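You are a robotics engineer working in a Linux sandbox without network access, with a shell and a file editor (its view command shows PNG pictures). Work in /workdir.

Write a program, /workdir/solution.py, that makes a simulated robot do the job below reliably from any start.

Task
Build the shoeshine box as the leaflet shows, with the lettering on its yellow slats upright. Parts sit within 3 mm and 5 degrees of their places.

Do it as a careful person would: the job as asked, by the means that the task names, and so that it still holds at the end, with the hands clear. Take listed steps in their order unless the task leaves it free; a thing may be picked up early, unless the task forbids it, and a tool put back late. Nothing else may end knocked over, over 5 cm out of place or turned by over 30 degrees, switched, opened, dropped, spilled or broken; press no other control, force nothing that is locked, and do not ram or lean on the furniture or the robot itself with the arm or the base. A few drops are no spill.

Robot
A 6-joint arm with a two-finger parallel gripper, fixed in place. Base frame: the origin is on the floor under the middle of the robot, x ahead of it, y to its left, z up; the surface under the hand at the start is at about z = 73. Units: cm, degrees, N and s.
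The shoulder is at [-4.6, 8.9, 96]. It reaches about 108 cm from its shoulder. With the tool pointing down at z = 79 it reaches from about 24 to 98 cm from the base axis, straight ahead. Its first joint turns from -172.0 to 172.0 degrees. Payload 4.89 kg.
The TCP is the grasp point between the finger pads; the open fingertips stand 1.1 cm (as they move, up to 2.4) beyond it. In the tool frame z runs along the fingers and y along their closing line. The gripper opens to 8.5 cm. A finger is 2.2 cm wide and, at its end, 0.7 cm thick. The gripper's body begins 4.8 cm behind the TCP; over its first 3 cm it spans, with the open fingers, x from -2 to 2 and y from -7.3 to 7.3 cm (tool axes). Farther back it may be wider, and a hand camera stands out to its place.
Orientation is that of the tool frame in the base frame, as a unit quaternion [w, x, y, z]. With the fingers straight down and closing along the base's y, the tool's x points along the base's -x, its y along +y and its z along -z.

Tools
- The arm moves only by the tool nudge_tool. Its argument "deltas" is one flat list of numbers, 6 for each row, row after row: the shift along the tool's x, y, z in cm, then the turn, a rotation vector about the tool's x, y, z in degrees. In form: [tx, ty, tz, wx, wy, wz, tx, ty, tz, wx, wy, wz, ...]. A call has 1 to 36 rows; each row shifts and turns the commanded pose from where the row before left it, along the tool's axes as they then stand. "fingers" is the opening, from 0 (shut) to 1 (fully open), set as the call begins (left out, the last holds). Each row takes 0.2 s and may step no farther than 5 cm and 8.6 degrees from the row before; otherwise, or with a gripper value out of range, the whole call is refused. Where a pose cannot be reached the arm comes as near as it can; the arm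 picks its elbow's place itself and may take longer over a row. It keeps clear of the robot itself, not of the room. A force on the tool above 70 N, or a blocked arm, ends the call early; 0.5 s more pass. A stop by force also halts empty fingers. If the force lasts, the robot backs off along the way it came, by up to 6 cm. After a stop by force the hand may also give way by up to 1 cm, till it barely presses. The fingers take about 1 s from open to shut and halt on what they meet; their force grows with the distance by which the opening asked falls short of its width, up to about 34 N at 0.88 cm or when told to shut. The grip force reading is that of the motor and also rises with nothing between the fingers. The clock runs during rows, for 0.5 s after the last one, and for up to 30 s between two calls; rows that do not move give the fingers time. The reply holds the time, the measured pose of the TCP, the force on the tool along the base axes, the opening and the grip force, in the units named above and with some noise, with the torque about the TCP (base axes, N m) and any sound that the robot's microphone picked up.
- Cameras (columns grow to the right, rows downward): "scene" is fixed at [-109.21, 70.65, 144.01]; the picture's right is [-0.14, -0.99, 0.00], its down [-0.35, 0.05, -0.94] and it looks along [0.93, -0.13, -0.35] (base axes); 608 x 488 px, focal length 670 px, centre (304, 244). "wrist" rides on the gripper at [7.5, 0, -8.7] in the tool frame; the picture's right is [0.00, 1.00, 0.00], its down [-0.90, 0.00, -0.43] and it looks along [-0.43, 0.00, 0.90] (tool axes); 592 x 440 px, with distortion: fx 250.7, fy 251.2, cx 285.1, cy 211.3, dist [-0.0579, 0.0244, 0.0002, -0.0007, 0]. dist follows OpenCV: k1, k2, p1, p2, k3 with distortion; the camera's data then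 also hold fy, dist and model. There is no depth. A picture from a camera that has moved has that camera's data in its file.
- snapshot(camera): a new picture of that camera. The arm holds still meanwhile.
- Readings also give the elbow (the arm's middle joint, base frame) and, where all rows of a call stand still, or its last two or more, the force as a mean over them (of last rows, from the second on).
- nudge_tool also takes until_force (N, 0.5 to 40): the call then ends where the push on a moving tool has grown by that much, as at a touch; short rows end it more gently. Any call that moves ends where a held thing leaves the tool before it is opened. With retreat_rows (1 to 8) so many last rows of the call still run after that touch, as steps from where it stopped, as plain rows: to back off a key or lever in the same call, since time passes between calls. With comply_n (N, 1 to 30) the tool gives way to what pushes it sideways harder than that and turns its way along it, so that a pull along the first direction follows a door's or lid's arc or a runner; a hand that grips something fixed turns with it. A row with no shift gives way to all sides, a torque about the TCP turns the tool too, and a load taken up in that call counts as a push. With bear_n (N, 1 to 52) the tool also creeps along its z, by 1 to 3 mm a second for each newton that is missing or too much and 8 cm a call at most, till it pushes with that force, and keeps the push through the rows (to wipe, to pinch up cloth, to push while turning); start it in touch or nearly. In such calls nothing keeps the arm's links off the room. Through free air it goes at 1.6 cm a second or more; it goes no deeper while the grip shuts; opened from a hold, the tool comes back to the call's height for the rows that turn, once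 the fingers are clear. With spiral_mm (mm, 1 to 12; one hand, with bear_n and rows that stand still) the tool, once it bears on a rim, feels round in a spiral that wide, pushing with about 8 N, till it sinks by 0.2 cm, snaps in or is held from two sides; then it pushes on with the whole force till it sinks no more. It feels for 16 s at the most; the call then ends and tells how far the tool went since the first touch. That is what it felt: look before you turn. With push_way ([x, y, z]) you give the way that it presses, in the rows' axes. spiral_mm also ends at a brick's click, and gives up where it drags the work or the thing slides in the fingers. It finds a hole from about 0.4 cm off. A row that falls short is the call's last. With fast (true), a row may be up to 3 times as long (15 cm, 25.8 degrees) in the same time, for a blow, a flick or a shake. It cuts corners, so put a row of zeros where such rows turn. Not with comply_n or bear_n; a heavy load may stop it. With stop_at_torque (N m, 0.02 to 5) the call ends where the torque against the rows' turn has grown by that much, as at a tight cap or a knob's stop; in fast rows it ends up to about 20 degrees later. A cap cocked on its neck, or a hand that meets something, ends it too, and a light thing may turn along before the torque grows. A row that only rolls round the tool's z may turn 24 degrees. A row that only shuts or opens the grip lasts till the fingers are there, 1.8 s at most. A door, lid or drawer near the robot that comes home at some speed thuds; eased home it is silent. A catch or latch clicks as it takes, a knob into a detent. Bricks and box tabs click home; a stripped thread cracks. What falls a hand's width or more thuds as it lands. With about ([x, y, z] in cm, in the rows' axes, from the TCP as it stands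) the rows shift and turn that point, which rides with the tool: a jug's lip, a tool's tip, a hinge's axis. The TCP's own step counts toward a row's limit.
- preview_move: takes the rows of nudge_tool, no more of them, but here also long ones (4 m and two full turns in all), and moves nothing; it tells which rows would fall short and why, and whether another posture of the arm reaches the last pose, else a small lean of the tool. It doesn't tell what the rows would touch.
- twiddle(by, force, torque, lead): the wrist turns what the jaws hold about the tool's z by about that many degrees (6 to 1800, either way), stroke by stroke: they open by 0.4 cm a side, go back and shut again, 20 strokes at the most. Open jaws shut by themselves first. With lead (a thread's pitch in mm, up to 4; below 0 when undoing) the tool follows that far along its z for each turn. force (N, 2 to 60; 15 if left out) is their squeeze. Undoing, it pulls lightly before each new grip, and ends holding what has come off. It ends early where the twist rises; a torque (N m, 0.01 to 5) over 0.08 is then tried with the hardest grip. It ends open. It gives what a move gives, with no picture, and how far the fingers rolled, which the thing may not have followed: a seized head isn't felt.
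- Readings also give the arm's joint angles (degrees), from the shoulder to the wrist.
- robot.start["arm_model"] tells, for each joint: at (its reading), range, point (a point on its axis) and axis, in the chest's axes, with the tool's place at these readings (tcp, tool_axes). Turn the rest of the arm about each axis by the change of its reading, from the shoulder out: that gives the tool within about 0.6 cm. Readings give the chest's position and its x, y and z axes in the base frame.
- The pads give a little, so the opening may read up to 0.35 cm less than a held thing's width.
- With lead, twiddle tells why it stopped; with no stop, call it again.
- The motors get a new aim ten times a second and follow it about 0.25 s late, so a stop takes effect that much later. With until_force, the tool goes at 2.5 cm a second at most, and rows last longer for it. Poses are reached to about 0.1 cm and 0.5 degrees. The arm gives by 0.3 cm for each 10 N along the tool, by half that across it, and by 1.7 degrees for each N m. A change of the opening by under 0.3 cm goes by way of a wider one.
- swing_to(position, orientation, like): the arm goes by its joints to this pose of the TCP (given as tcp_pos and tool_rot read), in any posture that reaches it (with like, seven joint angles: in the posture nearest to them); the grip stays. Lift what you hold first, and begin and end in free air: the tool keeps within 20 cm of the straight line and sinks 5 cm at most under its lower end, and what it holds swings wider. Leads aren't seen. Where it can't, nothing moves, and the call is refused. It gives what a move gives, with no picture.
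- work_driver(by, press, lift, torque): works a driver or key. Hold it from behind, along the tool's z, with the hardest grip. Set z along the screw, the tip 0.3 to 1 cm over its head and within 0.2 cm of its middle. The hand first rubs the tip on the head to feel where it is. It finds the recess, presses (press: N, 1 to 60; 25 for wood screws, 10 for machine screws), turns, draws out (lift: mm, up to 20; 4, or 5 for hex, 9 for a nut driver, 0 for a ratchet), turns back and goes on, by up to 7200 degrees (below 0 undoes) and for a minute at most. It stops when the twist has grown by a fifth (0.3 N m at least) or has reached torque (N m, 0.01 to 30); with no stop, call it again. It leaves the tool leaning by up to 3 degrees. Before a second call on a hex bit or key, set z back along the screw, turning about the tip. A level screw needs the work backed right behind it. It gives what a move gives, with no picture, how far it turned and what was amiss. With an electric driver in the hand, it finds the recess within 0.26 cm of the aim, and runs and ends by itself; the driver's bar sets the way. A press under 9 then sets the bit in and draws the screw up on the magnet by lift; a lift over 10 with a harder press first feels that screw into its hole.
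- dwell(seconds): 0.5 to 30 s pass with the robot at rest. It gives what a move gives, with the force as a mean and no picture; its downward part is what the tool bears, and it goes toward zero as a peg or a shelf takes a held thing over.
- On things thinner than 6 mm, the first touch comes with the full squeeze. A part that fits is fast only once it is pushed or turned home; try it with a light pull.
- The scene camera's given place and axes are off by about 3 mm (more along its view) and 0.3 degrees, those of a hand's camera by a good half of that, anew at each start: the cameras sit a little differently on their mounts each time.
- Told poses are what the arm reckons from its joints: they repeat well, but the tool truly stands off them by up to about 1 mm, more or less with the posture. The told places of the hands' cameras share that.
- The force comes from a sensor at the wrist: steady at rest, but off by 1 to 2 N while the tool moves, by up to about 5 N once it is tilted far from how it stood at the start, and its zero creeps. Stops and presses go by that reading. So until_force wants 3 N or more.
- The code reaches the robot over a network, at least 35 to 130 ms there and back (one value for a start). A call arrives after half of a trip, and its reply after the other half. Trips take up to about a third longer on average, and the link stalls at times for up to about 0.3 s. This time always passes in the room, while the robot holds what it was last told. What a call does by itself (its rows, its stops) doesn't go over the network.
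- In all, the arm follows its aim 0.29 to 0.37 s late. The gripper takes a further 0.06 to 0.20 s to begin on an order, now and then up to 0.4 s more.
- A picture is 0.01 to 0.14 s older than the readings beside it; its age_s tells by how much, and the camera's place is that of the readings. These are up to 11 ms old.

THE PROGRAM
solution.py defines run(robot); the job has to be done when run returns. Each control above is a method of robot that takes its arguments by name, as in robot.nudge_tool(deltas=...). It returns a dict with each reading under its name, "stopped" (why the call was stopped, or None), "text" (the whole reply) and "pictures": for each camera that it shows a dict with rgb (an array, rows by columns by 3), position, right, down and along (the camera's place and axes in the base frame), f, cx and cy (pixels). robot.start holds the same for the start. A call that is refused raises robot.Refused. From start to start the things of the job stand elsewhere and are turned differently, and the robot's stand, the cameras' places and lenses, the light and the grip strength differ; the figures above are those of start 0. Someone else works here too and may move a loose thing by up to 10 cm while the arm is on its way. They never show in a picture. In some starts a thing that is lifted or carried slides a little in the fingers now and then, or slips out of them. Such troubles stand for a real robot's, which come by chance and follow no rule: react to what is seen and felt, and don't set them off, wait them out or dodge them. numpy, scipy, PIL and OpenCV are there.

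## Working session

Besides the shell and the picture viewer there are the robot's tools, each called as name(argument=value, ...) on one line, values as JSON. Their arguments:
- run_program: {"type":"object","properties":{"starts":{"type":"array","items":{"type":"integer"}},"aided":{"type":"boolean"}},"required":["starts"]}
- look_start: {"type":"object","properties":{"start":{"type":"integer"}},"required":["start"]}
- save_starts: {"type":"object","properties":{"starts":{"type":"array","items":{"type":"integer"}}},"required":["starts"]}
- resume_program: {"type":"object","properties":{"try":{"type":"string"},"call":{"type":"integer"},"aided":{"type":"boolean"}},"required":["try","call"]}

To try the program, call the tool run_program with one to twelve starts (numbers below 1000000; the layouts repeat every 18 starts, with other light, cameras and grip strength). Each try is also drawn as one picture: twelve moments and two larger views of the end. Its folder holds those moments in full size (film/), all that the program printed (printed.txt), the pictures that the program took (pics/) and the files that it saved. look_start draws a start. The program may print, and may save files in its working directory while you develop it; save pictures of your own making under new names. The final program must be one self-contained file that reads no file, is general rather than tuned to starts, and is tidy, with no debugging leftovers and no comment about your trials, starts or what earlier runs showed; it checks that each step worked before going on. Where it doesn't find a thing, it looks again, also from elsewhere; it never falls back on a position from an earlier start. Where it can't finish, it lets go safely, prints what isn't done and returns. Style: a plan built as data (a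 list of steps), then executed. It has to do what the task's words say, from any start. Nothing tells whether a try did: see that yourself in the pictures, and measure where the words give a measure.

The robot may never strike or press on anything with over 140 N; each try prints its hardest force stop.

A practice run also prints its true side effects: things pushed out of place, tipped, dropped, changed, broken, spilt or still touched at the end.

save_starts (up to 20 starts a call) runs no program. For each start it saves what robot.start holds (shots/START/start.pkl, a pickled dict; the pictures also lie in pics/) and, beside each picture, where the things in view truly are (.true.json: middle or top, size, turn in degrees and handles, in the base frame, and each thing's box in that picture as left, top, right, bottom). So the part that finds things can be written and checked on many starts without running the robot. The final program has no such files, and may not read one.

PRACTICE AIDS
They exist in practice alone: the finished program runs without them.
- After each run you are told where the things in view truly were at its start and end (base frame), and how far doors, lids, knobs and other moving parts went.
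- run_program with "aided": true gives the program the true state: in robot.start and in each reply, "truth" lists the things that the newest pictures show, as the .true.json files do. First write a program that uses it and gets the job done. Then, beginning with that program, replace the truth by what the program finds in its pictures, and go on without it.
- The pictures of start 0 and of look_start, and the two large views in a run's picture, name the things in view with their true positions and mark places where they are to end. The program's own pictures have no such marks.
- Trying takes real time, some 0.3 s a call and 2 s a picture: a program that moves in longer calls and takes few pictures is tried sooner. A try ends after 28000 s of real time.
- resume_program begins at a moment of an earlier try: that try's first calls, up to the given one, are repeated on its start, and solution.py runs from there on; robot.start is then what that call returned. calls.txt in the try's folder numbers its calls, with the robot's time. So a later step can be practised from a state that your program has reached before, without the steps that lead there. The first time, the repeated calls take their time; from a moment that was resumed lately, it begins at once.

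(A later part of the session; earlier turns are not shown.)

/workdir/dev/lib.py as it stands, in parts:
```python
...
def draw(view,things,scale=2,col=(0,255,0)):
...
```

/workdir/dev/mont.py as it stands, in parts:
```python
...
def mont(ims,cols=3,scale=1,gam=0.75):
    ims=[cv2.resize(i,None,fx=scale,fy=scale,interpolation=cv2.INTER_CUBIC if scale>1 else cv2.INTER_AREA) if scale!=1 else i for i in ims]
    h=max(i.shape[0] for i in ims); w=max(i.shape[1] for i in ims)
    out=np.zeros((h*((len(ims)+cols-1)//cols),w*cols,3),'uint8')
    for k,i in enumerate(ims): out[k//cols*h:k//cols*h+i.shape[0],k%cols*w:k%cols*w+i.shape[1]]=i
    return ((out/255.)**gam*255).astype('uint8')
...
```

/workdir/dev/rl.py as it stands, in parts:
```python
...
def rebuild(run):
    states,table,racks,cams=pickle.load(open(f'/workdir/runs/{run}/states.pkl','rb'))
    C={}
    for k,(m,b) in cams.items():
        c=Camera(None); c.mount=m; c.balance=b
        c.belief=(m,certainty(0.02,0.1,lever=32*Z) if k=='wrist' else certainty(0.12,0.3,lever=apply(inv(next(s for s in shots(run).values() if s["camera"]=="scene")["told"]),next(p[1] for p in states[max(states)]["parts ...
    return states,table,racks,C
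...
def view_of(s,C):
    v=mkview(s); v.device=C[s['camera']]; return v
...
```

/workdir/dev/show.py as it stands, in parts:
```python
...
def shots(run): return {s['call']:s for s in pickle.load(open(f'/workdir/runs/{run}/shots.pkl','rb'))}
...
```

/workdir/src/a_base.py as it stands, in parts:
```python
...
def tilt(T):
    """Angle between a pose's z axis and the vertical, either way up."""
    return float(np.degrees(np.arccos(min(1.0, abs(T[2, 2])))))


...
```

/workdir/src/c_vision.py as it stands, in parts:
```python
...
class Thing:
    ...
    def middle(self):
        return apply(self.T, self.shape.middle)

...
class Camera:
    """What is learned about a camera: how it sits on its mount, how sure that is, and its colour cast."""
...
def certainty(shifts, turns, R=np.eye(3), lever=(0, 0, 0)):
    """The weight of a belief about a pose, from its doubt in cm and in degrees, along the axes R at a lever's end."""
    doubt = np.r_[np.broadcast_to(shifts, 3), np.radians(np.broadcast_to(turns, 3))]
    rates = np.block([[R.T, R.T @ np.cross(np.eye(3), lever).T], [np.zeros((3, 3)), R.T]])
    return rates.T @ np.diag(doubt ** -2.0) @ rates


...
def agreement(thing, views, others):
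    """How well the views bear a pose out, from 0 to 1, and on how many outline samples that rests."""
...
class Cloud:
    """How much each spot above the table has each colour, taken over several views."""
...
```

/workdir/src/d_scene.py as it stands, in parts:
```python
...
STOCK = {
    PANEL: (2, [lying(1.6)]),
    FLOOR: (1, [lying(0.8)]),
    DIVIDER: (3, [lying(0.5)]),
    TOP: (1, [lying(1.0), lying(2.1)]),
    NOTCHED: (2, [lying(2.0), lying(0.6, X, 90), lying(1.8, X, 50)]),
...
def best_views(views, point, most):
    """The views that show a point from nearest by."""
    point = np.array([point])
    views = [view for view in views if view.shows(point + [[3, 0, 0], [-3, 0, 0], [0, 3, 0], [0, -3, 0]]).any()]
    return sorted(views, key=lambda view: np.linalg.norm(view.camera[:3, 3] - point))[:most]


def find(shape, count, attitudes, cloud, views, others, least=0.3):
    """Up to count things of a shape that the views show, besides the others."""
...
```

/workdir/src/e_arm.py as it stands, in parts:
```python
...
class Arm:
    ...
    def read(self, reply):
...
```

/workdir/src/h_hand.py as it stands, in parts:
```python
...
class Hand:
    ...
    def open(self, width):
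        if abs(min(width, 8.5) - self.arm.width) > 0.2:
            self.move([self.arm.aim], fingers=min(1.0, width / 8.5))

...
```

```bash
cd /workdir && cat src/f_room.py
```

```text
# ---------------------------------------------------------------- grips

@dataclass
class Pinch:
    """A way to take a shape: the closing line, the way in, where the fingertips go, the width there,
    how far the pads then reach over the part, the variations that are allowed,
    and the hinge of a part that is to swing upright between the pads."""
    closing: np.ndarray
    way: np.ndarray
    tips: tuple
    width: float
    bite: float
    offsets: tuple = (0,)
    pitches: tuple = (0, 12, -12, 24, -24)
    depths: tuple = (0,)
    rolls: tuple = (0,)
    gaps: tuple = (1.0, 0.6, 0.35)
    hinge: tuple = None


@dataclass(eq=False)
class Grip:
    """The hand's pose in a part's frame, and the part's pose in the tool frame once it is lifted."""
    hand: np.ndarray
    hold: np.ndarray
    width: float
    opening: float
    bite: float
    cost: float
    swings: bool


def tread_pinches(width, height, widest, between_pegs, offsets):
    tilting = dict(pitches=either(0, 12, 24, 36, 48), depths=(0, 0.25, 0.45), rolls=either(0, 8, 18, 30))
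    return ([Pinch(Y, -Z, (widest, 0, 0.2), width, height - 0.2, offsets, **tilting),
             Pinch(Y, Z, (widest, 0, height + 0.1), width, height + 0.1, offsets, **tilting)]
            + [Pinch(Y, s * X, (widest + 0.4 * s, 0, height / 2), width, 3.0, pitches=either(0, 15, 30, 45))
               for s in both(1)]
            + [Pinch(Z, s * Y, (between_pegs, 0, height / 2 + 0.15), height + 0.3, 2.4, depths=(0, 0.7, 1.3),
                     rolls=either(0, 15, 30)) for s in both(1)])


WIDE = 2.0  # a part that is pinched over more than this does not line up with the pads by itself
SLAT_PINCHES = ([Pinch(Y, s * Z, (0, 0, 0.5 * s), 0.8, 2.25, (2, -2, 3.2, 1, 4.5, -4.5, 6.5, -6.5, 8.8, -8.8),
                       depths=(0, 0.55, 1.0, 1.5), rolls=either(0, 15)) for s in both(1)]
                + [Pinch(Z, s * Y, (0, 0.25 * s, 0), 3.5, 0.65, either(1.5, 4, 6.5, 8.3, 9.3, 10.1), either(0, 12),
                         (0, 0.15), either(0, 8, 18, 30), (0.6, 0.35)) for s in both(1)])
PINCHES = {
    PANEL: [Pinch(X, -Z, (0, 0, 11.3), 1.2, 3.5, pitches=either(0, 12, 24, 36), depths=(0, 0.8))]
    + [Pinch(Y, s * X, (0.5 * s, 0, 14.78), 3.0, 1.1, pitches=either(0, 12, 24), depths=(0, 0.15), rolls=either(0, 8),
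             hinge=(-0.05 * s, 0, 14.15)) for s in both(1)],
    SLAT: SLAT_PINCHES,
    NOTCHED: SLAT_PINCHES,
    DIVIDER: [Pinch(X, -Z, (0, 0, 5.8), 0.6, 2.4, either(0, 1.5, 2.5, 3.3, 5.5), either(0, 12, 24, 36, 55), (0, 0.7),
                    either(0, 15, 30)),
              Pinch(X, Z, (0, 0, 2.4), 0.6, 2.4, either(0, 3.3), either(0, 24, 45), (0, 0.7), either(0, 15, 30))]
    + [Pinch(X, s * Y, (0, -3.2 * s, 4.1), 0.6, 2.2, either(0, 2.8), either(0, 24, 45), (0, 0.7), either(0, 15, 30))
       for s in both(1)]
    + [Pinch(Z, s * X, (0.6 * s, y, 7.025), 2.35, 0.9, pitches=either(0, 15, 30), depths=(0, 0.25, 0.42),
             rolls=either(0, 8, 18)) for s in both(1) for y in both(6.8)],
    TOP: [Pinch(Y, -Z, (0, 0, -1.1), 5.6, 1.8, either(0, 2.2, 4.5, 7, 9.5), depths=(0, 0.6, 1.0),
                rolls=either(0, 8, 18, 30))]
    + [Pinch(Z, s * Y, (0, -0.3 * s, 0), 1.4, 2.5, either(0, 4.5, 9), depths=(0, 1.0), rolls=either(0, 15, 30))
       for s in both(1)],
    SOLE: tread_pinches(5.7, 1.0, -0.35, -0.65, (0,)),
    HEEL: tread_pinches(5.0, 1.6, 0.0, 0.9, either(0, 1))
    + [Pinch(X, s * Z, (0, 0, 0.9 + 0.7 * s), 7.4, 1.4, pitches=either(0, 12, 24, 36, 48), gaps=(0.55,))
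       for s in both(1)],
}


@functools.cache
def all_grips(shape):
    """The grips that a shape's pinches allow. An offset is counted away from the hand camera."""
    grips = []
    for pinch in PINCHES[shape]:
        for side, (i, offset), pitch, (j, depth), roll, (k, room) in itertools.product(
                both(1), enumerate(pinch.offsets), pinch.pitches, enumerate(pinch.depths), pinch.rolls,
                enumerate(pinch.gaps)):
            axes = np.transpose([np.cross(side * pinch.closing, pinch.way), side * pinch.closing, pinch.way])
            tips = pose(pinch.tips, axes) @ shift(x=offset, z=-depth - 1.1 * abs(np.sin(np.radians(pitch))))
            back, skew = turn(Y, pitch) @ shift(z=-fingertip(pinch.width)), abs(np.sin(np.radians(roll)))
            wide = pinch.width > WIDE
            stays_askew = wide and abs(roll) > 10
            hand = tips @ turn(X, roll) @ shift(z=stays_askew * pinch.width / 2 * skew) @ back
            cost = 0.3 * i + abs(pitch) / 10 + 0.8 * j + k + (2 * stays_askew + abs(roll) / 8 if wide else abs(roll) / 2)
            lifted = hand if stays_askew else tips @ back
            if pinch.hinge:
                swing = pose(pinch.hinge) @ turn(np.cross(Z, pinch.way), 90) @ inv(pose(pinch.hinge))
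                lifted = swing @ tips @ shift(z=-fingertip(pinch.width))
            grips.append(Grip(hand, inv(lifted), pinch.width, min(8.5, pinch.width + 2 * room + 2 * pinch.bite * skew),
                              pinch.bite - depth, cost, bool(pinch.hinge)))
    return grips


@functools.cache
def tip_corners(width, opening):
    """The corners of the fingertips, shut on a width and at an opening, in the tool frame."""
    return np.vstack([block(both(1.1), either(w / 2, w / 2 + 0.65), [fingertip(w)]) for w in (width, opening)])


@functools.cache
def grip_table(shape):
    """For all grips of a shape, in its frame: the corners of the fingertips, the way in and the cost."""
    grips = all_grips(shape)
    return (np.array([apply(grip.hand, tip_corners(grip.width, grip.opening)) for grip in grips]),
            np.array([grip.hand[:3, 2] for grip in grips]), np.array([grip.cost for grip in grips]))


def above_table(tool, grip):
    """A tool pose, raised as far as the fingertips need to stay off the table."""
    return raised(tool, max(0.0, TABLE + 0.1 - apply(tool, tip_corners(grip.width, grip.opening))[:, 2].min()))


# ---------------------------------------------------------------- the room

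def separation(a, b, limit):
    """The least distance between two things, up to a limit; below zero where they meet."""
    if np.linalg.norm(a.middle - b.middle) > a.shape.radius + b.shape.radius + limit:
        return limit
    between = inv(b.T) @ a.T
    least = b.shape.nearest(apply(between, a.shape.probes), limit)
    if least < limit:
        least = min(least, a.shape.nearest(apply(inv(between), b.shape.probes), limit))
    return least


def cells(points):
    """Columns and rows of points in a map of the table."""
    return np.clip(np.rint((points[..., :2] - LOW) / CELL), 0, (HIGH - LOW) / CELL).astype(np.int32)


def covered(outlines, border=0.0):
    """A map of the table that marks the convex outlines."""
    grid = np.zeros(cells(HIGH)[::-1] + 1, np.uint8)
    for points in outlines:
        cv2.fillConvexPoly(grid, cv2.convexHull(cells(points)), 1)
    return ndimage.distance_transform_edt(1 - grid) * CELL <= border if grid.any() else grid > 0


def look_up(grid, points):
    index = cells(points)
    return grid[index[..., 1], index[..., 0]]


class Room:
    """What is known of the table, and where the arm, the hand and its load can go on it."""

    def __init__(self, arm):
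        self.arm, self.leaflet, self.built = arm, Thing(LEAFLET), {}
        self.parts = [Thing(shape) for shape, (count, _) in STOCK.items() for _ in range(count)]
        self.table = self.racks = covered([])
        self.indoors = ~self.table
        self.bumps, self.failed = [], []

    @property
    def things(self):
        return [thing for thing in self.parts + [self.leaflet] if not thing.lost]

    @property
    def floor(self):
        return next(part for part in self.parts if part.shape is FLOOR)

    @property
    def box(self):
        return [self.floor, *self.built.values()]

    @property
    def loose(self):
        box = self.box
        return [part for part in self.parts if part not in box and not part.lost]

    def imagined(self):
        """A copy in which things can be moved in thought."""
        room = copy.copy(self)
        room.parts = [copy.copy(part) for part in self.parts]
        room.built = {step: room.twin(self, part) for step, part in self.built.items()}
        return room

    def twin(self, other, part):
        """This room's counterpart of a part of another."""
        return self.parts[other.parts.index(part)]

    def install(self, step, part):
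        part.T, part.lost, self.built[step] = self.floor.T @ step.seat, False, part

    def map_table(self, rack_spots):
        """The table reaches at least as far as the things on it, racks stand under most parts,
        and there may be walls a little way beyond them."""
        self.table = covered([np.vstack([thing.corners for thing in self.things])], 2.0)
        front = block(self.arm.base[0] + np.array([0, 30]), self.arm.base[1] + np.array([0, 30]), [0])
        self.indoors = covered([np.vstack([front] + [thing.middle if thing.shape is LEAFLET else thing.corners
                                                     for thing in self.things])], 19.0)
        racked = [part.middle + 0.7 * (part.corners - part.middle) for part in self.loose
                  if part.shape not in (SLAT, NOTCHED) and tilt(part.T) < 18
                  and part.T[2, 3] > TABLE + 0.9 * (part.shape is TOP)]
        self.racks = covered([spot[None] for spot in rack_spots] + racked, 0.5)

    def clearance(self, without):
        """A map of how far it is to the next thing, rack or edge of the table."""
        taken = covered([thing.corners for thing in self.things if thing not in without])
        return ndimage.distance_transform_edt(self.table & ~self.racks & ~taken) * CELL

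    def hand_fits(self, tool, width, margin, without=()):
        hand = Thing(hand_shape(width), tool)
        return (hand.corners[:, 2].min() > TABLE + 0.07 and look_up(self.indoors, hand.corners).all()
                and all(separation(hand, thing, margin) >= margin for thing in self.things if thing not in without))

    def load_fits(self, shape, T, margin, without=()):
        load = Thing(shape, T)
        return (look_up(self.indoors, load.corners).all()
                and all(separation(load, thing, margin) >= margin for thing in self.things if thing not in without))

    def posture(self, tool, without=()):
        """Joint angles for a tool pose at which the arm's links are clear of everything, or None."""
        joints = self.arm.solve(tool)
        if joints is not None:
            middles, radii = self.arm.body(joints)
            if (middles[:, 2] - radii).min() > TABLE + 3 and all(
                    (thing.distance(middles) > radii + 1.0).all() for thing in self.things if thing not in without):
                return joints

    def passable(self, path, width, margin, held=None, hold=None, without=(), height=-1.0):
        """Whether the hand, with a held thing at a pose in the tool frame, can run along a path."""
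        last, without = None, [held, *without]
        for tool in path:
            lowest = apply(tool @ hold, held.shape.corners)[:, 2].min() if held else tool[2, 3] - 2
            if lowest < TABLE + height or not self.hand_fits(tool, width, margin, without):
                return False
            if held and not self.load_fits(held.shape, tool @ hold, 1.4 * margin, without):
                return False
            joints = self.posture(tool, without)
            if joints is None or (last is not None and np.abs(joints - last).max() > 1.0):
                return False
            last = joints
        return True

    def over(self, T, level):
        """The pose at a level above this one, drawn in toward the robot as far as its reach demands."""
        state = self.arm.polar(T)
        state[2] = max(level, state[2])
        for _ in range(20):
            if self.arm.solve(self.arm.from_polar(state)) is not None:
                break
            state[1] += 1.5 * np.sign(55 - state[1])
        return self.arm.from_polar(state)

    def route(self, A, B, widths, held=None, hold=None):
        """A clear path up from A and round the robot's base, and its last part down to B; each has its opening."""
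        arm, (first, last) = self.arm, widths
        distance, angle = gap(A, B)
        if distance < 12 and angle < 30 and all(
                self.passable([A] + arm.line(A, B, 1.5), width, 0.8, held, hold, height=2.5) for width in widths):
            return [], arm.line(A, B)
        movers = [Thing(hand_shape(first), A)] + ([Thing(held.shape, A @ hold)] if held else [])
        beside = [thing for thing in self.things if any(separation(mover, thing, 0.3) < 0.3 for mover in movers)]
        top = max(A[2, 3], B[2, 3])
        for inward, level in itertools.product((None, 55), top + np.arange(0, max(9, 121 - top), 3.0)):
            a, b = self.over(A, level), self.over(B, level)
            stops = [a, b]
            if inward:
                stops[1:1] = [arm.from_polar(np.r_[p[0], inward, p[2:]]) for p in map(arm.polar, stops)]
            across = [a] + [T for here, there in zip(stops, stops[1:]) for T in arm.arc(here, there)]
            up, down = arm.line(A, a), [b] + arm.line(b, B)
            if (self.passable(across, first, 2.2, held, hold, height=5.0)
                    and self.passable(up, first, 0.1, held, hold, beside) and self.passable(down, last, 0.1, held, hold)):
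                return up + across, down
        raise Trouble("there is no clear way")
```

```bash
cd /workdir && cat dev/rl.py dev/lib.py && cat src/c_vision.py
```

```text
# replays check_load on saved shots: rl.py RUN...
import sys; _a=sys.argv[1:]; sys.argv=sys.argv[:1]; __name__='x'
exec(open('/workdir/dev/show.py').read())
import types
def rebuild(run):
    states,table,racks,cams=pickle.load(open(f'/workdir/runs/{run}/states.pkl','rb'))
    C={}
    for k,(m,b) in cams.items():
        c=Camera(None); c.mount=m; c.balance=b
        c.belief=(m,certainty(0.02,0.1,lever=32*Z) if k=='wrist' else certainty(0.12,0.3,lever=apply(inv(next(s for s in shots(run).values() if s["camera"]=="scene")["told"]),next(p[1] for p in states[max(states)]["parts"] if p[0]=="floor board")[:3,3]))); C[k]=c
    return states,table,racks,C
def room_at(st,table,racks):
    room=Room(None); room.table,room.racks=table,racks
    for p,(n,T,lost,moves,doubts) in zip(room.parts,st['parts']): p.T,p.lost,p.moves,p.doubts=T,lost,moves,doubts
    room.leaflet=Thing(LEAFLET,st['leaflet']); room.bumps=st['bumps']
    room.built={s:room.parts[st['built'][s.name]] for s in PLAN if s.name in st['built']}
    return room
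def eyes_at(st,table,racks,C,tool):
    room=room_at(st,table,racks); arm=types.SimpleNamespace(tool=tool); hand=Hand(arm,room)
    if st['held']:
        hand.held=room.parts[st['held'][0]]; hand.grip=Grip(**{'swings':False,**st['held'][1]}); hand.held.T=tool@hand.grip.hold
    e=Eyes(None,hand); e.cameras=C; return e
def view_of(s,C):
    v=mkview(s); v.device=C[s['camera']]; return v
def delta(A,B,shape): return (apply(B,shape.middle)-apply(A,shape.middle)).round(2), np.degrees(rotvec(B@inv(A))).round(1)
if _a and _a[0]!='lib':
  only=os.environ.get('ONLY')
  for run in _a:
    S=shots(run); states,table,racks,C=rebuild(run); calls=sorted(S); chain=None; last=None
    for c,d in zip(calls,calls[1:]):
        st=states[c]
        if not st['held']: chain=None; continue
        if d==c+1 and S[d]['camera']=='scene':
            e=eyes_at(st,table,racks,C,S[c]['tool']); h=e.hand
            if only and only not in h.held.shape.name: continue
            H0=h.grip.hold
            if chain is None: first=H0; chain=(H0,h.grip.bite); print()
            flip=min(h.held.shape.flips,key=lambda f:gap(chain[0]@f,H0)[1]); first=first@flip
            h.grip.hold,h.grip.bite=chain[0]@flip,chain[1]; h.held.T=S[c]['tool']@h.grip.hold
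            views=[view_of(S[c],C),view_of(S[d],C)]; t=time.time()
            e.check_load(views); chain=(h.grip.hold,h.grip.bite)
            nxt=states[calls[calls.index(d)+1]] if d!=calls[-1] else None
            old=nxt['held'][1]['hold'] if nxt and nxt['held'] else None
            if old is not None: old=min((old@f for f in h.held.shape.flips),key=lambda T:gap(T,first)[1])
            print(run[-2:],d,h.held.shape.name[:7],'pitch',round(heading(-S[c]['tool'][2,[2,0]])),'new',*delta(first,h.grip.hold,h.held.shape),[round(float(agreement(h.held,[v],e.room.things)[0]),2) for v in views],'old',*(delta(first,old,h.held.shape) if old is not None else ()),f'{time.time()-t:.1f}s')
import glob,sys,pickle,json,time,os
os.environ.setdefault('OPENBLAS_NUM_THREADS','1')
for _f in sorted(glob.glob('/workdir/src/*.py')): exec(compile(open(_f).read(),_f,'exec'))
cv2.setNumThreads(1)
sys.path.insert(0,'/workdir/dev'); from mont import mont
np.set_printoptions(precision=3,suppress=True,linewidth=170)
SHAPES={s.name:s for s in (FLOOR,PANEL,SLAT,NOTCHED,DIVIDER,TOP,SOLE,HEEL)}
SEEDS=[4]+[s for s in range(18,36) if s!=22]
def load(seed): return pickle.load(open(f'/workdir/data/s{seed}.pkl','rb'))
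def truths(S):
    out=[]
    for s in S:
        for t in s['truth'] or []:
            if not any(o['name']==t['name'] and np.linalg.norm(np.subtract(o['centre'],t['centre']))<1 for o in out): out.append(t)
    return out
def draw(view,things,scale=2,col=(0,255,0)):
    im=cv2.resize(np.clip(view.image[:,:,::-1],0,255).astype('uint8'),None,fx=scale,fy=scale,interpolation=cv2.INTER_CUBIC)
    things=[t for t in things if t.T is not None]
    for th in things:
        e=visible_edges(view,th,[o for o in things if o is not th])
        uv,_=view.project(apply(th.T,th.shape.edge[e[0]]))
        for (u,v),s in zip(uv,e[1]): cv2.circle(im,(int(((u+.5)*scale-.5)*16),int(((v+.5)*scale-.5)*16)),10,col if s else (255,0,255),-1,cv2.LINE_AA,4)
    return im


# ---------------------------------------------------------------- pictures

# For each colour: the range of its hue (degrees), and the saturations at which it begins, is full, fades and ends.
COLOURS = {BLUE: (-125, -85, (0.10, 0.22, 8, 9)), RED: (15, 36, (0.22, 0.42, 8, 9)),
           YELLOW: (62, 78, (0.28, 0.48, 8, 9)), BROWN: (44, 54, (0.12, 0.28, 8, 9)),
           TAN: (52, 65, (0.09, 0.26, 0.7, 1.0)), PAPER: (46, 68, (0.02, 0.15, 0.28, 0.42)),
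           DARK: (-180, 180, (-2, -1, 0.12, 0.24))}
EDGE = DARK  # where the colours are stacked for a search, edges take the place of grey


class Thing:
    """A part and its pose, as far as that is known."""

    def __init__(self, shape, T=None):
        self.shape, self.T, self.lost = shape, T, T is None
        self.moves = self.doubts = self.misses = 0

    @property
    def middle(self):
        return apply(self.T, self.shape.middle)

    @property
    def corners(self):
        return apply(self.T, self.shape.corners)

    def distance(self, points):
        return self.shape.distance(apply(inv(self.T), points))

    def motion(self, step):
        """The move that shifts it and turns it about its middle, from six numbers."""
        return pose(self.middle + step[:3], matrix(step[3:])) @ pose(-self.middle)


class Camera:
    """What is learned about a camera: how it sits on its mount, how sure that is, and its colour cast."""

    def __init__(self, weight):
        self.mount, self.belief, self.balance = np.eye(4), (np.eye(4), weight), np.ones(3)


class View:
    """A picture freed from lens distortion, with its camera and the parts' colours in it."""
    MARGIN = 10

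    def __init__(self, picture, device, tool, width, body=((), ())):
        self.device, self.tool, self.width = device, tool, width
        axes = np.transpose([picture["right"], picture["down"], picture["along"]])
        self.told = pose(picture["position"], Rotation.from_matrix(axes).as_matrix())
        f, cx, cy = picture["f"], picture["cx"] - 0.5, picture["cy"] - 0.5
        self.f, self.centre = f, np.array([cx, cy]) + self.MARGIN
        lens = np.array([[f, 0, cx], [0, picture.get("fy", f), cy], [0, 0, 1]])
        self.lens = np.array([[f, 0, self.centre[0]], [0, f, self.centre[1]], [0, 0, 1]])
        rgb = np.asarray(picture["rgb"], np.uint8)
        self.size = np.array(rgb.shape[1::-1]) + 2 * self.MARGIN
        maps = cv2.initUndistortRectifyMap(lens, np.array(picture.get("dist", [0.0] * 5), float), None, self.lens,
                                           tuple(self.size), cv2.CV_32FC1)
        self.image = cv2.remap(rgb, *maps, cv2.INTER_CUBIC, borderMode=cv2.BORDER_REPLICATE).astype(np.float32)
        self.clear = cv2.remap(np.ones(rgb.shape[:2], np.uint8), *maps, cv2.INTER_NEAREST)
        self.clear &= 1 - cv2.dilate(self.robot_outline(body), np.ones((7, 7), np.uint8))
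        self.clear = cv2.erode(self.clear, np.ones((5, 5), np.uint8), borderValue=0)
        self.paint()

    def paint(self):
        """Works out how well each pixel fits each colour, from 0 to 255."""
        red, green, blue = cv2.split(cv2.GaussianBlur(self.image * np.float32(self.device.balance), (0, 0), 0.6))
        level = (red + green + blue) / 3 + 8
        a, b = (red - green) / level, ((red + green) / 2 - blue) / level
        hue, saturation = np.degrees(np.arctan2(b, a)), np.hypot(a, b)
        slack = 3.0 + 150.0 / (1 + level * saturation) ** 1.3
        self.layers = [np.uint8(255 * np.exp(-0.5 * ((hue - np.clip(hue, low, high)) / slack) ** 2)
                                * np.interp(saturation, steps, (0, 1, 1, 0)))
                       for low, high, steps in COLOURS.values()]

    def edges(self):
        """How near each pixel is to a clear edge, from 0 to 255."""
        smooth = np.log(cv2.GaussianBlur(self.image, (0, 0), 0.8).clip(0) + 15)
        slope = np.hypot(cv2.Sobel(smooth, -1, 1, 0), cv2.Sobel(smooth, -1, 0, 1)).max(2)
        return cv2.blur(cv2.dilate(np.uint8(np.interp(slope, (0.15, 0.6), (0, 255))), np.ones((2, 2))), (2, 2), anchor=(0, 0))

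    @property
    def camera(self):
        return self.told @ self.device.mount

    def project(self, points):
        local = apply(inv(self.camera), points)
        return local[..., :2] / np.maximum(local[..., 2:], 0.5) * self.f + self.centre, local

    def rays(self, pixels):
        flat = (np.asarray(pixels, float) - self.centre) / self.f
        return np.c_[flat, np.ones(len(flat))] @ self.camera[:3, :3].T

    def at(self, layer, pixels):
        """A layer's values at the nearest pixels."""
        pixels = np.clip(np.rint(pixels), 0, self.size - 1).astype(int)
        return layer[pixels[..., 1], pixels[..., 0]]

    def tint(self, colours, pixels):
        """How well each pixel (or row of pixels) fits the colour named for it, from 0 to 1."""
        result = np.zeros(pixels.shape[:-1])
        for colour in np.unique(colours):
            chosen = pixels[colours == colour]
            result[colours == colour] = sample(self.layers[colour], chosen.reshape(len(chosen), -1, 2)).reshape(
                chosen.shape[:-1]) / 255
        return result

    def shows(self, points):
        pixels, local = self.project(points)
        return (local[:, 2] > 2) & (self.at(self.clear, pixels) > 0)

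    def outline(self, solids, T):
        mask = np.zeros(self.size[::-1], np.uint8)
        for corners in solids:
            pixels, local = self.project(apply(T, corners))
            if local[:, 2].min() > 0.5:
                cv2.fillConvexPoly(mask, cv2.convexHull(np.rint(pixels * 4).astype(np.int32)), 1, shift=2)
        return mask

    def clear_of(self, things):
        """The pixels that show the room, but none of the things."""
        clear = self.clear.copy()
        for thing in things:
            clear &= 1 - cv2.dilate(self.outline(thing.shape.solids, thing.T), np.ones((5, 5)))
        return clear

    def robot_outline(self, body):
        """The fingers; for a camera that stands apart from them, the whole hand and the balls that fill the arm."""
        solids = hand_shape(self.width).solids
        if np.linalg.norm(self.told[:3, 3] - self.tool[:3, 3]) < 15:
            return self.outline(solids[:11], self.tool)
        mask = self.outline(solids, self.tool)
        for middle, radius in zip(*body):
            pixel, local = self.project(middle)
            cv2.circle(mask, np.rint(pixel).astype(int).tolist(), int(self.f * radius / max(local[2], 10)), 1, -1)
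        return mask


def sample(layer, pixels):
    pixels = pixels.astype(np.float32)
    return cv2.remap(layer, pixels[..., 0], pixels[..., 1], cv2.INTER_LINEAR, borderMode=cv2.BORDER_REPLICATE)


def hidden(view, points, things):
    """Which of the points lie behind one of the things."""
    eye = view.camera[:3, 3]
    rays = points - eye
    rays *= 1 - 0.06 / np.linalg.norm(rays, axis=1, keepdims=True)
    result = np.zeros(len(points), bool)
    for thing in things:
        result |= thing.shape.hit(apply(inv(thing.T), eye), rays @ thing.T[:3, :3]) < 1
    return result


def visible_edges(view, thing, others):
    """The edge samples that a view shows, and for each whether it lies on an outline or on a crease."""
    shape, T = thing.shape, thing.T
    facing = np.einsum("ijk,ik->ij", shape.edge_normals, unit(apply(inv(T), view.camera[:3, 3]) - shape.edge))
    points = apply(T, shape.edge + 0.02 * shape.edge_normals.sum(1))
    keep = np.flatnonzero((facing.max(1) > 0) & view.shows(points))
    if len(keep):
        keep = keep[~hidden(view, points[keep], [thing] + others)]
    return keep, facing[keep].min(1) <= 0


def visible_skin(view, thing, others, most=250):
    """The face samples that a view shows."""
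    shape, T = thing.shape, thing.T
    skin, normal = shape.skin[:most], shape.skin_normal[:most]
    facing = (normal * unit(apply(inv(T), view.camera[:3, 3]) - skin)).sum(1)
    points = apply(T, skin + 0.02 * normal)
    keep = np.flatnonzero((facing > 0.15) & view.shows(points))
    return keep[~hidden(view, points[keep], [thing] + others)] if len(keep) else keep


# ---------------------------------------------------------------- fitting shapes to pictures

def match_edges(view, thing, seen, reach, pivot=0.0):
    """Looks across each visible edge for a step in the picture, up to reach pixels off.

    Gives how the edge's place depends on the thing's pose and on the camera's mount, the offsets and their weights.
    """
    shape, T = thing.shape, thing.T
    keep, rim = seen
    points = apply(T, shape.edge[keep])
    pixels, local = view.project(points)
    along = view.project(points + 0.1 * shape.edge_way[keep] @ T[:3, :3].T)[0] - pixels
    length = np.linalg.norm(along, axis=1) * local[:, 2] / (0.1 * view.f)
    along = unit(along)
    across = along[:, ::-1] * [1, -1]
    outward = view.project(points + 0.1 * shape.edge_normals[keep].sum(1) @ T[:3, :3].T)[0] - pixels
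    across *= np.where((across * outward).sum(1) < 0, -1, 1)[:, None]

    steps = np.arange(-np.ceil(reach) - 1.5, np.ceil(reach) + 1.6, 0.5)
    line = pixels[:, None] + steps[:, None] * across[:, None]
    profile = sum(sample(view.image, line + k * along[:, None]) for k in (-1, 0, 1)) / 3
    change = profile[:, 2:] - profile[:, :-2]
    grey = change.mean(2, keepdims=True)
    slope = np.sqrt(grey[..., 0] ** 2 + 3 * ((change - grey) ** 2).sum(2))
    slope *= (90 / (30 + profile.mean((1, 2))))[:, None] ** 0.7
    before, strength, after, steps = slope[:, 1:-3], slope[:, 2:-2], slope[:, 3:-1], steps[3:-3]
    tint = view.tint(shape.edge_colour[keep], line)
    inside, outside = np.maximum(tint[:, :-6], tint[:, 2:-4]), tint[:, 6:]
    fitting = np.where(rim[:, None], inside * (1 - 0.6 * outside), 0.4 * np.maximum(inside, outside)) + 0.03
    worth = np.clip((strength - 3) / 15, 0, 1) * fitting * ((strength >= before) & (strength > after))
    best = np.arange(len(keep)), (worth * np.minimum(strength, 60) ** 0.3
                                  * np.exp(-0.5 * (steps / (0.7 * reach)) ** 2)).argmax(1)
    a, b, c = before[best], strength[best], after[best]
    offset = steps[best[1]] + 0.5 * np.clip(0.5 * (a - c) / (a - 2 * b + c - 1e-6), -0.5, 0.5)

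    by_camera = np.c_[across, -(across * local[:, :2]).sum(1) / local[:, 2]] * view.f / local[:, 2:]
    by_world = by_camera @ view.camera[:3, :3].T
    rates = np.c_[by_world, np.cross(points - pivot, by_world), -by_camera, -np.cross(local, by_camera)]
    return rates, offset, worth[best] * np.minimum(1, 1.5 * length)


def certainty(shifts, turns, R=np.eye(3), lever=(0, 0, 0)):
    """The weight of a belief about a pose, from its doubt in cm and in degrees, along the axes R at a lever's end."""
    doubt = np.r_[np.broadcast_to(shifts, 3), np.radians(np.broadcast_to(turns, 3))]
    rates = np.block([[R.T, R.T @ np.cross(np.eye(3), lever).T], [np.zeros((3, 3)), R.T]])
    return rates.T @ np.diag(doubt ** -2.0) @ rates


def fit(things, views, others, reaches, beliefs=None, cameras=(), rigid=False):
    """Moves the things, and the mounts of the named cameras, till the edges lie on those in the views.

    A belief is a pose and its certainty. Rigid things move as one with the first of them.
    """
    members = list(things[:1] if rigid else things) + list(cameras)
    beliefs = (beliefs or {}) | {camera: camera.belief for camera in cameras}
    seen, places = {}, {}
    for reach in reaches:
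        prior = np.kron(np.eye(len(members)), certainty(1.5, 12.0))
        pull = np.zeros(len(prior))
        for member, (T, weight) in beliefs.items():
            if member in cameras:
                off = np.r_[(inv(member.mount) @ T)[:3, 3], rotvec(inv(member.mount) @ T)]
            else:
                off = np.r_[apply(T, member.shape.middle) - member.middle, rotvec(T @ inv(member.T))]
            own = slice(6 * members.index(member), 6 * members.index(member) + 6)
            prior[own, own] += weight
            pull[own] = weight @ off
        rows = []
        for thing in things:
            if thing not in places or np.abs(thing.corners - places[thing]).max() > 0.25:
                around = [other for other in dict.fromkeys([*others, *things]) if other is not thing]
                seen[thing], places[thing] = [visible_edges(view, thing, around) for view in views], thing.corners
            leader = things[0] if rigid else thing
            for view, (keep, rim) in zip(views, seen[thing]):
                chosen = rim | (reach < 2.6)
                if chosen.sum() > 2:
                    rates, offset, weight = match_edges(view, thing, (keep[chosen], rim[chosen]), reach, leader.middle)
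                    columns = np.concatenate([np.arange(6) + 6 * members.index(member)
                                              for member in (leader, view.device) if member in members])
                    rows.append((columns, rates[:, :len(columns)], offset, weight / max(1.0, weight.sum() / 60)))
        step = np.zeros(len(pull))
        for scale in (0.8, 0.5, 0.35, 0.3):
            normal, push = prior.copy(), pull.copy()
            for columns, rates, offset, weight in rows:
                weight = 3.0 / reach * weight / (1 + ((offset - rates @ step[columns]) / (scale * reach)) ** 2) ** 2
                normal[np.ix_(columns, columns)] += rates.T @ (rates * weight[:, None])
                push[columns] += rates.T @ (weight * offset)
            step = np.linalg.solve(normal, push)
        for member, change in zip(members, step.reshape(-1, 6)):
            if member in cameras:
                member.mount = member.mount @ pose(change[:3], matrix(change[3:]))
            else:
                move = member.motion(change)
                for thing in things if rigid else [member]:
                    thing.T = move @ thing.T


def agreement(thing, views, others):
    """How well the views bear a pose out, from 0 to 1, and on how many outline samples that rests."""
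    others = [other for other in others if other is not thing]
    edges, faces = [np.zeros(0)], [np.zeros(0)]
    for view in views:
        keep, rim = visible_edges(view, thing, others)
        if rim.sum() > 2:
            _, offset, weight = match_edges(view, thing, (keep[rim], rim[rim]), 1.5)
            edges.append(np.minimum(1, 3 * weight) * np.exp(-0.5 * (offset / 0.9) ** 2))
            keep = visible_skin(view, thing, others)
            if len(keep):
                faces.append(view.tint(thing.shape.skin_colour[keep],
                                       view.project(apply(thing.T, thing.shape.skin[keep]))[0]))
    edges, faces = np.concatenate(edges), np.concatenate(faces)
    return edges.sum() / (len(edges) + 5) * min(1.0, (faces.sum() + 1) / (len(faces) + 2) / 0.6), len(edges)


# ---------------------------------------------------------------- finding shapes

class Cloud:
    """How much each spot above the table has each colour, taken over several views."""

    def __init__(self, views, low=LOW, high=HIGH, without=()):
        self.low = np.r_[low, TABLE - 1.0]
        self.count = ((np.r_[high, TABLE + 19.0] - self.low) / CELL).astype(int) + 1
        total = np.zeros((*self.count[::-1], 8), np.float32)
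        for view in views:
            rows, columns = np.indices(view.size[::-1])
            steep = -unit(view.rays(np.c_[columns.ravel(), rows.ravel()]))[:, 2].reshape(rows.shape)
            weight = np.float32(view.clear_of(without) * np.clip(steep, 0, 1) ** 2)
            layers = np.dstack(view.layers[:EDGE] + [view.edges(), np.full_like(view.clear, 255)]) * weight[..., None]
            halves = [np.ascontiguousarray(half, np.uint8) for half in np.dsplit(layers, 2)]
            for k in range(self.count[2]):
                plane = np.c_[CELL * np.eye(4, 2), np.r_[self.low + k * CELL * Z, 1]]
                warp = view.lens @ inv(view.camera)[:3] @ plane
                for i, half in enumerate(halves):
                    total[k, ..., 4 * i:4 * i + 4] += cv2.warpPerspective(
                        half, warp, tuple(self.count[:2]), flags=cv2.WARP_INVERSE_MAP | cv2.INTER_LINEAR)
        self.values = np.ascontiguousarray(np.moveaxis(total[..., :7] / (total[..., 7:] + 40), 3, 0))

    def spots(self, colour, height, least):
        """The places at a height that have a colour."""
        k = min(int(round((height - self.low[2]) / CELL)), self.count[2] - 1)
        j, i = np.nonzero(self.values[colour, k] > least)
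        return self.low + CELL * np.c_[i, j, np.full(len(i), k)]

    def cells(self, points, colours):
        i, j, k = np.moveaxis(np.rint(points / CELL).astype(int), -1, 0)
        return ((colours * self.count[2] + k) * self.count[1] + j) * self.count[0] + i

    def smooth(self, points, colours):
        i, j, k = np.moveaxis((points - self.low) / CELL, -1, 0)
        stack = self.values.reshape(-1, *self.values.shape[2:])
        k = np.clip(k, 0, self.count[2] - 1) + colours * self.count[2]
        return ndimage.map_coordinates(stack, [k, j, i], order=1, prefilter=False)


def template(shape, attitude):
    """Points of a shape and around it, with the colours that they should and should not have."""
    colour, R = shape.colours[0], attitude[:3, :3]
    rng = np.random.default_rng(0)
    upper = shape.edge_normals @ R[2]
    rim = rng.permutation(np.flatnonzero((upper.max(1) > 0.4) & (shape.edge_colour == colour)))[:60]
    side = shape.edge_normals[rim, upper[rim].argmin(1)]
    inside = shape.edge[rim] - 0.1 * side
    around = shape.edge[rim] + 0.08 * shape.radius ** 0.5 * 3 * side + 0.3 * R[2]
    skin = np.flatnonzero((shape.skin_normal @ R[2] > -0.5) & (shape.skin_colour == colour))[:50]
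    rubber = np.flatnonzero((shape.skin_normal @ R[2] > 0.7) & (shape.skin_colour == DARK))[:30]
    around = around[shape.distance(around) > 0.3]
    groups = [(inside, colour, 0.4), (shape.skin[skin], colour, 0.4), (around, colour, -0.6),
              (shape.edge[rim], EDGE, 0.5), (around + 0.5 * R[2], EDGE, -0.3)]
    if len(rubber):
        core = shape.middle + 0.7 * (shape.skin[rubber] - shape.middle)
        groups = [(inside, colour, 1.0), (core, colour, -0.8), (around, colour, -0.5), (shape.edge[rim], EDGE, 0.5)]
    if shape is LEAFLET:
        sheet = shape.skin[(shape.skin[:, 2] < 8) & (shape.skin_normal[:, 1] < -0.5)][:80]
        foot = block(np.linspace(-20, 20, 30), [0], [0])
        groups = [(foot, EDGE, 0.4), (sheet, PAPER, 0.9), (foot - 1.5 * Y, PAPER, -0.4), (foot - 1.5 * Y, EDGE, -0.3)]
        for x in both(21):
            side = np.linspace((x, 0, 0), (x, 7.4, 15.9), 16)
            groups += [(side, EDGE, 0.4), (side[:6] * (1.08, 1, 0), PAPER, -0.2)]
    return (np.vstack([g[0] for g in groups]), np.concatenate([np.full(len(g[0]), g[1]) for g in groups]),
            np.concatenate([np.full(len(g[0]), g[2] / len(g[0])) for g in groups]))


def search(cloud, shape, attitude, most):
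    """The best places and turns for a shape that lies in a given way, with their scores."""
    points, colours, weights = template(shape, attitude)
    points = apply(attitude, points)
    sure = np.flatnonzero((weights > 0) & (colours == colours[0]))
    anchor = points[sure[np.linalg.norm(points[sure] - points[sure].mean(0), axis=1).argmin()]]
    spots = cloud.spots(colours[0], anchor[2], 0.25)
    if not len(spots):
        return []
    bases = cloud.cells(spots - cloud.low, 0)
    symmetric = any(abs((attitude @ flip @ inv(attitude))[2, 2] - 1) < 0.01 for flip in shape.flips[1:])
    yaws = np.arange(0, 180 if symmetric else 360, np.clip(35 / shape.radius, 2, 8))
    values = cloud.values.ravel()
    scores = np.array([values.take(bases[:, None] + cloud.cells(apply(turn(Z, yaw), points - anchor), colours),
                                   mode="clip") @ np.float32(weights) for yaw in yaws])
    found = []
    for flat in np.argsort(-scores.ravel())[:6000]:
        i, j = divmod(flat, len(spots))
        T = pose([*spots[j, :2], anchor[2]]) @ turn(Z, yaws[i]) @ pose(-anchor) @ attitude
        if scores[i, j] < max(0.1, 0.4 * scores.max()) or len(found) == most:
            break
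        middle = apply(T, shape.middle)
        if all(shape.distance([apply(inv(other), middle)])[0] > 0.8 for _, other in found):
            found.append((scores[i, j], T))
    return found


def polish(cloud, thing):
    """Lets a pose climb to where the cloud fits it best, tilting as well; gives the score."""
    points, colours, weights = template(thing.shape, thing.T)
    rng = np.random.default_rng(0)
    arms = np.maximum(np.ptp(thing.shape.corners, axis=0)[[1, 0, 0]], np.ptp(thing.shape.corners, axis=0)[[2, 2, 1]])
    spread = np.r_[0.4, 0.4, 0.4, 0.9 / arms]
    for shrink in 0.85 ** np.arange(12):
        steps = rng.normal(size=(50, 6)) * spread * shrink
        turns = Rotation.from_rotvec(steps[:, 3:] @ thing.T[:3, :3].T)
        local = (points - thing.shape.middle) @ thing.T[:3, :3].T
        trials = np.einsum("nij,pj->npi", turns.as_matrix(), local) + (thing.middle + steps[:, :3])[:, None]
        scores = cloud.smooth(trials, colours) @ weights
        best = np.argsort(-scores)[:8]
        thing.T = thing.motion(np.r_[steps[best, :3].mean(0), turns[best].as_rotvec().mean(0)]) @ thing.T
    return scores[best].mean()
```

```bash
cd /workdir && cat dev/show.py && cat > dev/rv.py <<'EOF'
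# replays the survey's recognition: rv.py RUN...
import sys; _b=sys.argv[1:]; sys.argv=['x','lib']
exec(open('/workdir/dev/rl.py').read())
for run in _b:
    S=shots(run); states,table,racks,C=rebuild(run)
    calls=sorted(S); first=next(c for c in calls if S[c]['camera']=='scene')
    cam=Camera(certainty(0.3,0.2)); cam.balance=C['wrist'].balance
    views=[view_of(S[c],{'wrist':cam}) for c in calls if c<first][:11]
    t=time.time(); cloud=Cloud(views); things=[]
    _settle=settle
    def settle(thing,views,others,*a):
        q=_settle(thing,views,others,*a)
        if os.environ.get('V') and os.environ['V'] in thing.shape.name: print('   ',thing.shape.name,thing.middle.round(1),round(tilt(thing.T)),round(q,2),len(views))
        return q
    for sh,(n,att) in STOCK.items():
        things+=find(sh,n,att,cloud,views,things)
    settle=_settle
    print(run,len(views),f'{time.time()-t:.0f}s',[(th.shape.name[:4],round(float(agreement(th,best_views(views,th.middle,7),things)[0]),2)) for th in things],flush=True)
    if os.environ.get('V'):
        mont([draw(v,things,1) for v in views],4,'/workdir/v/show.png')
EOF
cat dev/mont.py; V=divider python dev/rv.py 020_start69
```

```text
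# usage: show.py RUN call [call ...]  -> v/show.png with the believed poses drawn
exec(open('/workdir/dev/lib.py').read())
SH=dict(SHAPES,leaflet=LEAFLET)
def mkview(s):
    v=View.__new__(View); v.device=Camera(None); v.device.mount=s['mount']; v.device.balance=s['balance']
    v.tool,v.width,v.told,v.f,v.centre=s['tool'],s['width'],s['told'],s['f'],s['centre']
    v.lens=np.array([[v.f,0,v.centre[0]],[0,v.f,v.centre[1]],[0,0,1]])
    v.image=cv2.imdecode(s['jpg'],1).astype(np.float32); v.size=np.array(v.image.shape[1::-1])
    v.clear=np.unpackbits(s['clear'])[:v.size.prod()].reshape(v.size[::-1]); v.paint(); return v
def shots(run): return {s['call']:s for s in pickle.load(open(f'/workdir/runs/{run}/shots.pkl','rb'))}
def things_of(s): return [Thing(SH[n],T) for n,T,h in s['things']]
if __name__=='__main__':
    S=shots(sys.argv[1]); ims=[]; args=sys.argv[2:]
    plain='-p' in args; zoom='-z' in args; args=[a for a in args if a[0]!='-']
    if not args: print([(c,s['camera'][0]) for c,s in S.items()]); sys.exit()
    for a in args:
        c=min(S,key=lambda c:abs(c-int(a))); s=S[c]; v=mkview(s)
        im=draw(v,[] if plain else things_of(s),scale=3 if zoom else 2)
        if s['camera']=='scene':
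            u,w=(v.project(s['tool'][:3,3]-[0,0,8])[0]*(3 if zoom else 2)).astype(int); u=np.clip(u,240,im.shape[1]-240); w=np.clip(w,180,im.shape[0]-180)
            im=im[w-180:w+180,u-240:u+240]
        elif zoom:
            u,w=(v.project(apply(s['tool'],[0,0,4]))[0]*3).astype(int); w=np.clip(w,345,im.shape[0]-345); im=im[w-345:w+345,u-460:u+460]
        im=cv2.resize(im,(800,600) if len(args)<5 else (600,450),interpolation=cv2.INTER_AREA)
        cv2.putText(im,str(c),(5,25),0,0.8,(0,255,255),2); ims.append(im)
    n=2 if len(ims)<5 else 3; n=min(n,len(ims))
    while len(ims)%n: ims.append(ims[0]*0)
    cv2.imwrite('/workdir/v/show.png',np.vstack([np.hstack(ims[i:i+n]) for i in range(0,len(ims),n)]))
import sys,pickle,cv2,numpy as np
def mont(ims,cols=3,scale=1,gam=0.75):
    ims=[cv2.resize(i,None,fx=scale,fy=scale,interpolation=cv2.INTER_CUBIC if scale>1 else cv2.INTER_AREA) if scale!=1 else i for i in ims]
    h=max(i.shape[0] for i in ims); w=max(i.shape[1] for i in ims)
    out=np.zeros((h*((len(ims)+cols-1)//cols),w*cols,3),'uint8')
    for k,i in enumerate(ims): out[k//cols*h:k//cols*h+i.shape[0],k%cols*w:k%cols*w+i.shape[1]]=i
    return ((out/255.)**gam*255).astype('uint8')
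if __name__=='__main__':
    S=pickle.load(open(sys.argv[1],'rb')); idx=eval(sys.argv[2]); cols=int(sys.argv[3]); sc=float(sys.argv[4])
    ims=[]
    for i in idx:
        im=S[i]['pic']['rgb'][:,:,::-1].copy()
        if len(sys.argv)>5: x0,y0,x1,y1=eval(sys.argv[5]); im=im[y0:y1,x0:x1].copy()
        cv2.putText(im,str(i),(3,14),0,0.5,(0,255,0),1); ims.append(im)
    cv2.imwrite('v/a.png',mont(ims,cols,sc))
    divider [62.2 48.  76.5] 2 0.46 7
    divider [83.  92.  78.1] 16 0.58 1
    divider [17.7 93.8 76.8] 4 0.33 3
    divider [17.  94.  76.1] 4 0.34 3
    divider [61.8 48.3 77.2] 1 0.51 7
    divider [83.4 92.6 77.7] 16 0.52 2
    divider [68.7 41.5 76.3] 1 0.4 7
    divider [68.6 41.5 76.8] 1 0.39 7
    divider [38.8 51.9 77.3] 18 0.17 6
    divider [38.8 51.9 77.3] 18 0.17 7
    divider [12.  90.5 76.8] 4 0.28 3
    divider [12.  90.5 76.8] 4 0.29 3
020_start69 11 16s [('end ', 0.4), ('end ', 0.39), ('floo', 0.66), ('divi', 0.51), ('divi', 0.51), ('divi', 0.38), ('top ', 0.77), ('notc', 0.7), ('notc', 0.67), ('yell', 0.65), ('yell', 0.67), ('sole', 0.5)]Traceback (most recent call last):
  File "/workdir/dev/rv.py", line 20, in <module>
    mont([draw(v,things,1) for v in views],4,'/workdir/v/show.png')
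    ~~~~^^^^^^^^^^^^^^^^^^^^^^^^^^^^^^^^^^^^^^^^^^^^^^^^^^^^^^^^^^^
  File "/workdir/dev/mont.py", line 3, in mont
    ims=[cv2.resize(i,None,fx=scale,fy=scale,interpolation=cv2.INTER_CUBIC if scale>1 else cv2.INTER_AREA) if scale!=1 else i for i in ims]
                                                                              ^^^^^^^
TypeError: '>' not supported between instances of 'str' and 'int'
```

```bash
cd /workdir && sed -i "s#mont(\[draw(v,things,1) for v in views\],4,'/workdir/v/show.png')#cv2.imwrite('/workdir/v/show.png',mont([draw(v,things,1) for v in views],4,0.8))#" dev/rv.py && V=divider python dev/rv.py 020_start69 | tail -1
```

```text
020_start69 11 15s [('end ', 0.4), ('end ', 0.39), ('floo', 0.66), ('divi', 0.51), ('divi', 0.51), ('divi', 0.38), ('top ', 0.77), ('notc', 0.7), ('notc', 0.67), ('yell', 0.65), ('yell', 0.67), ('sole', 0.5)]
```

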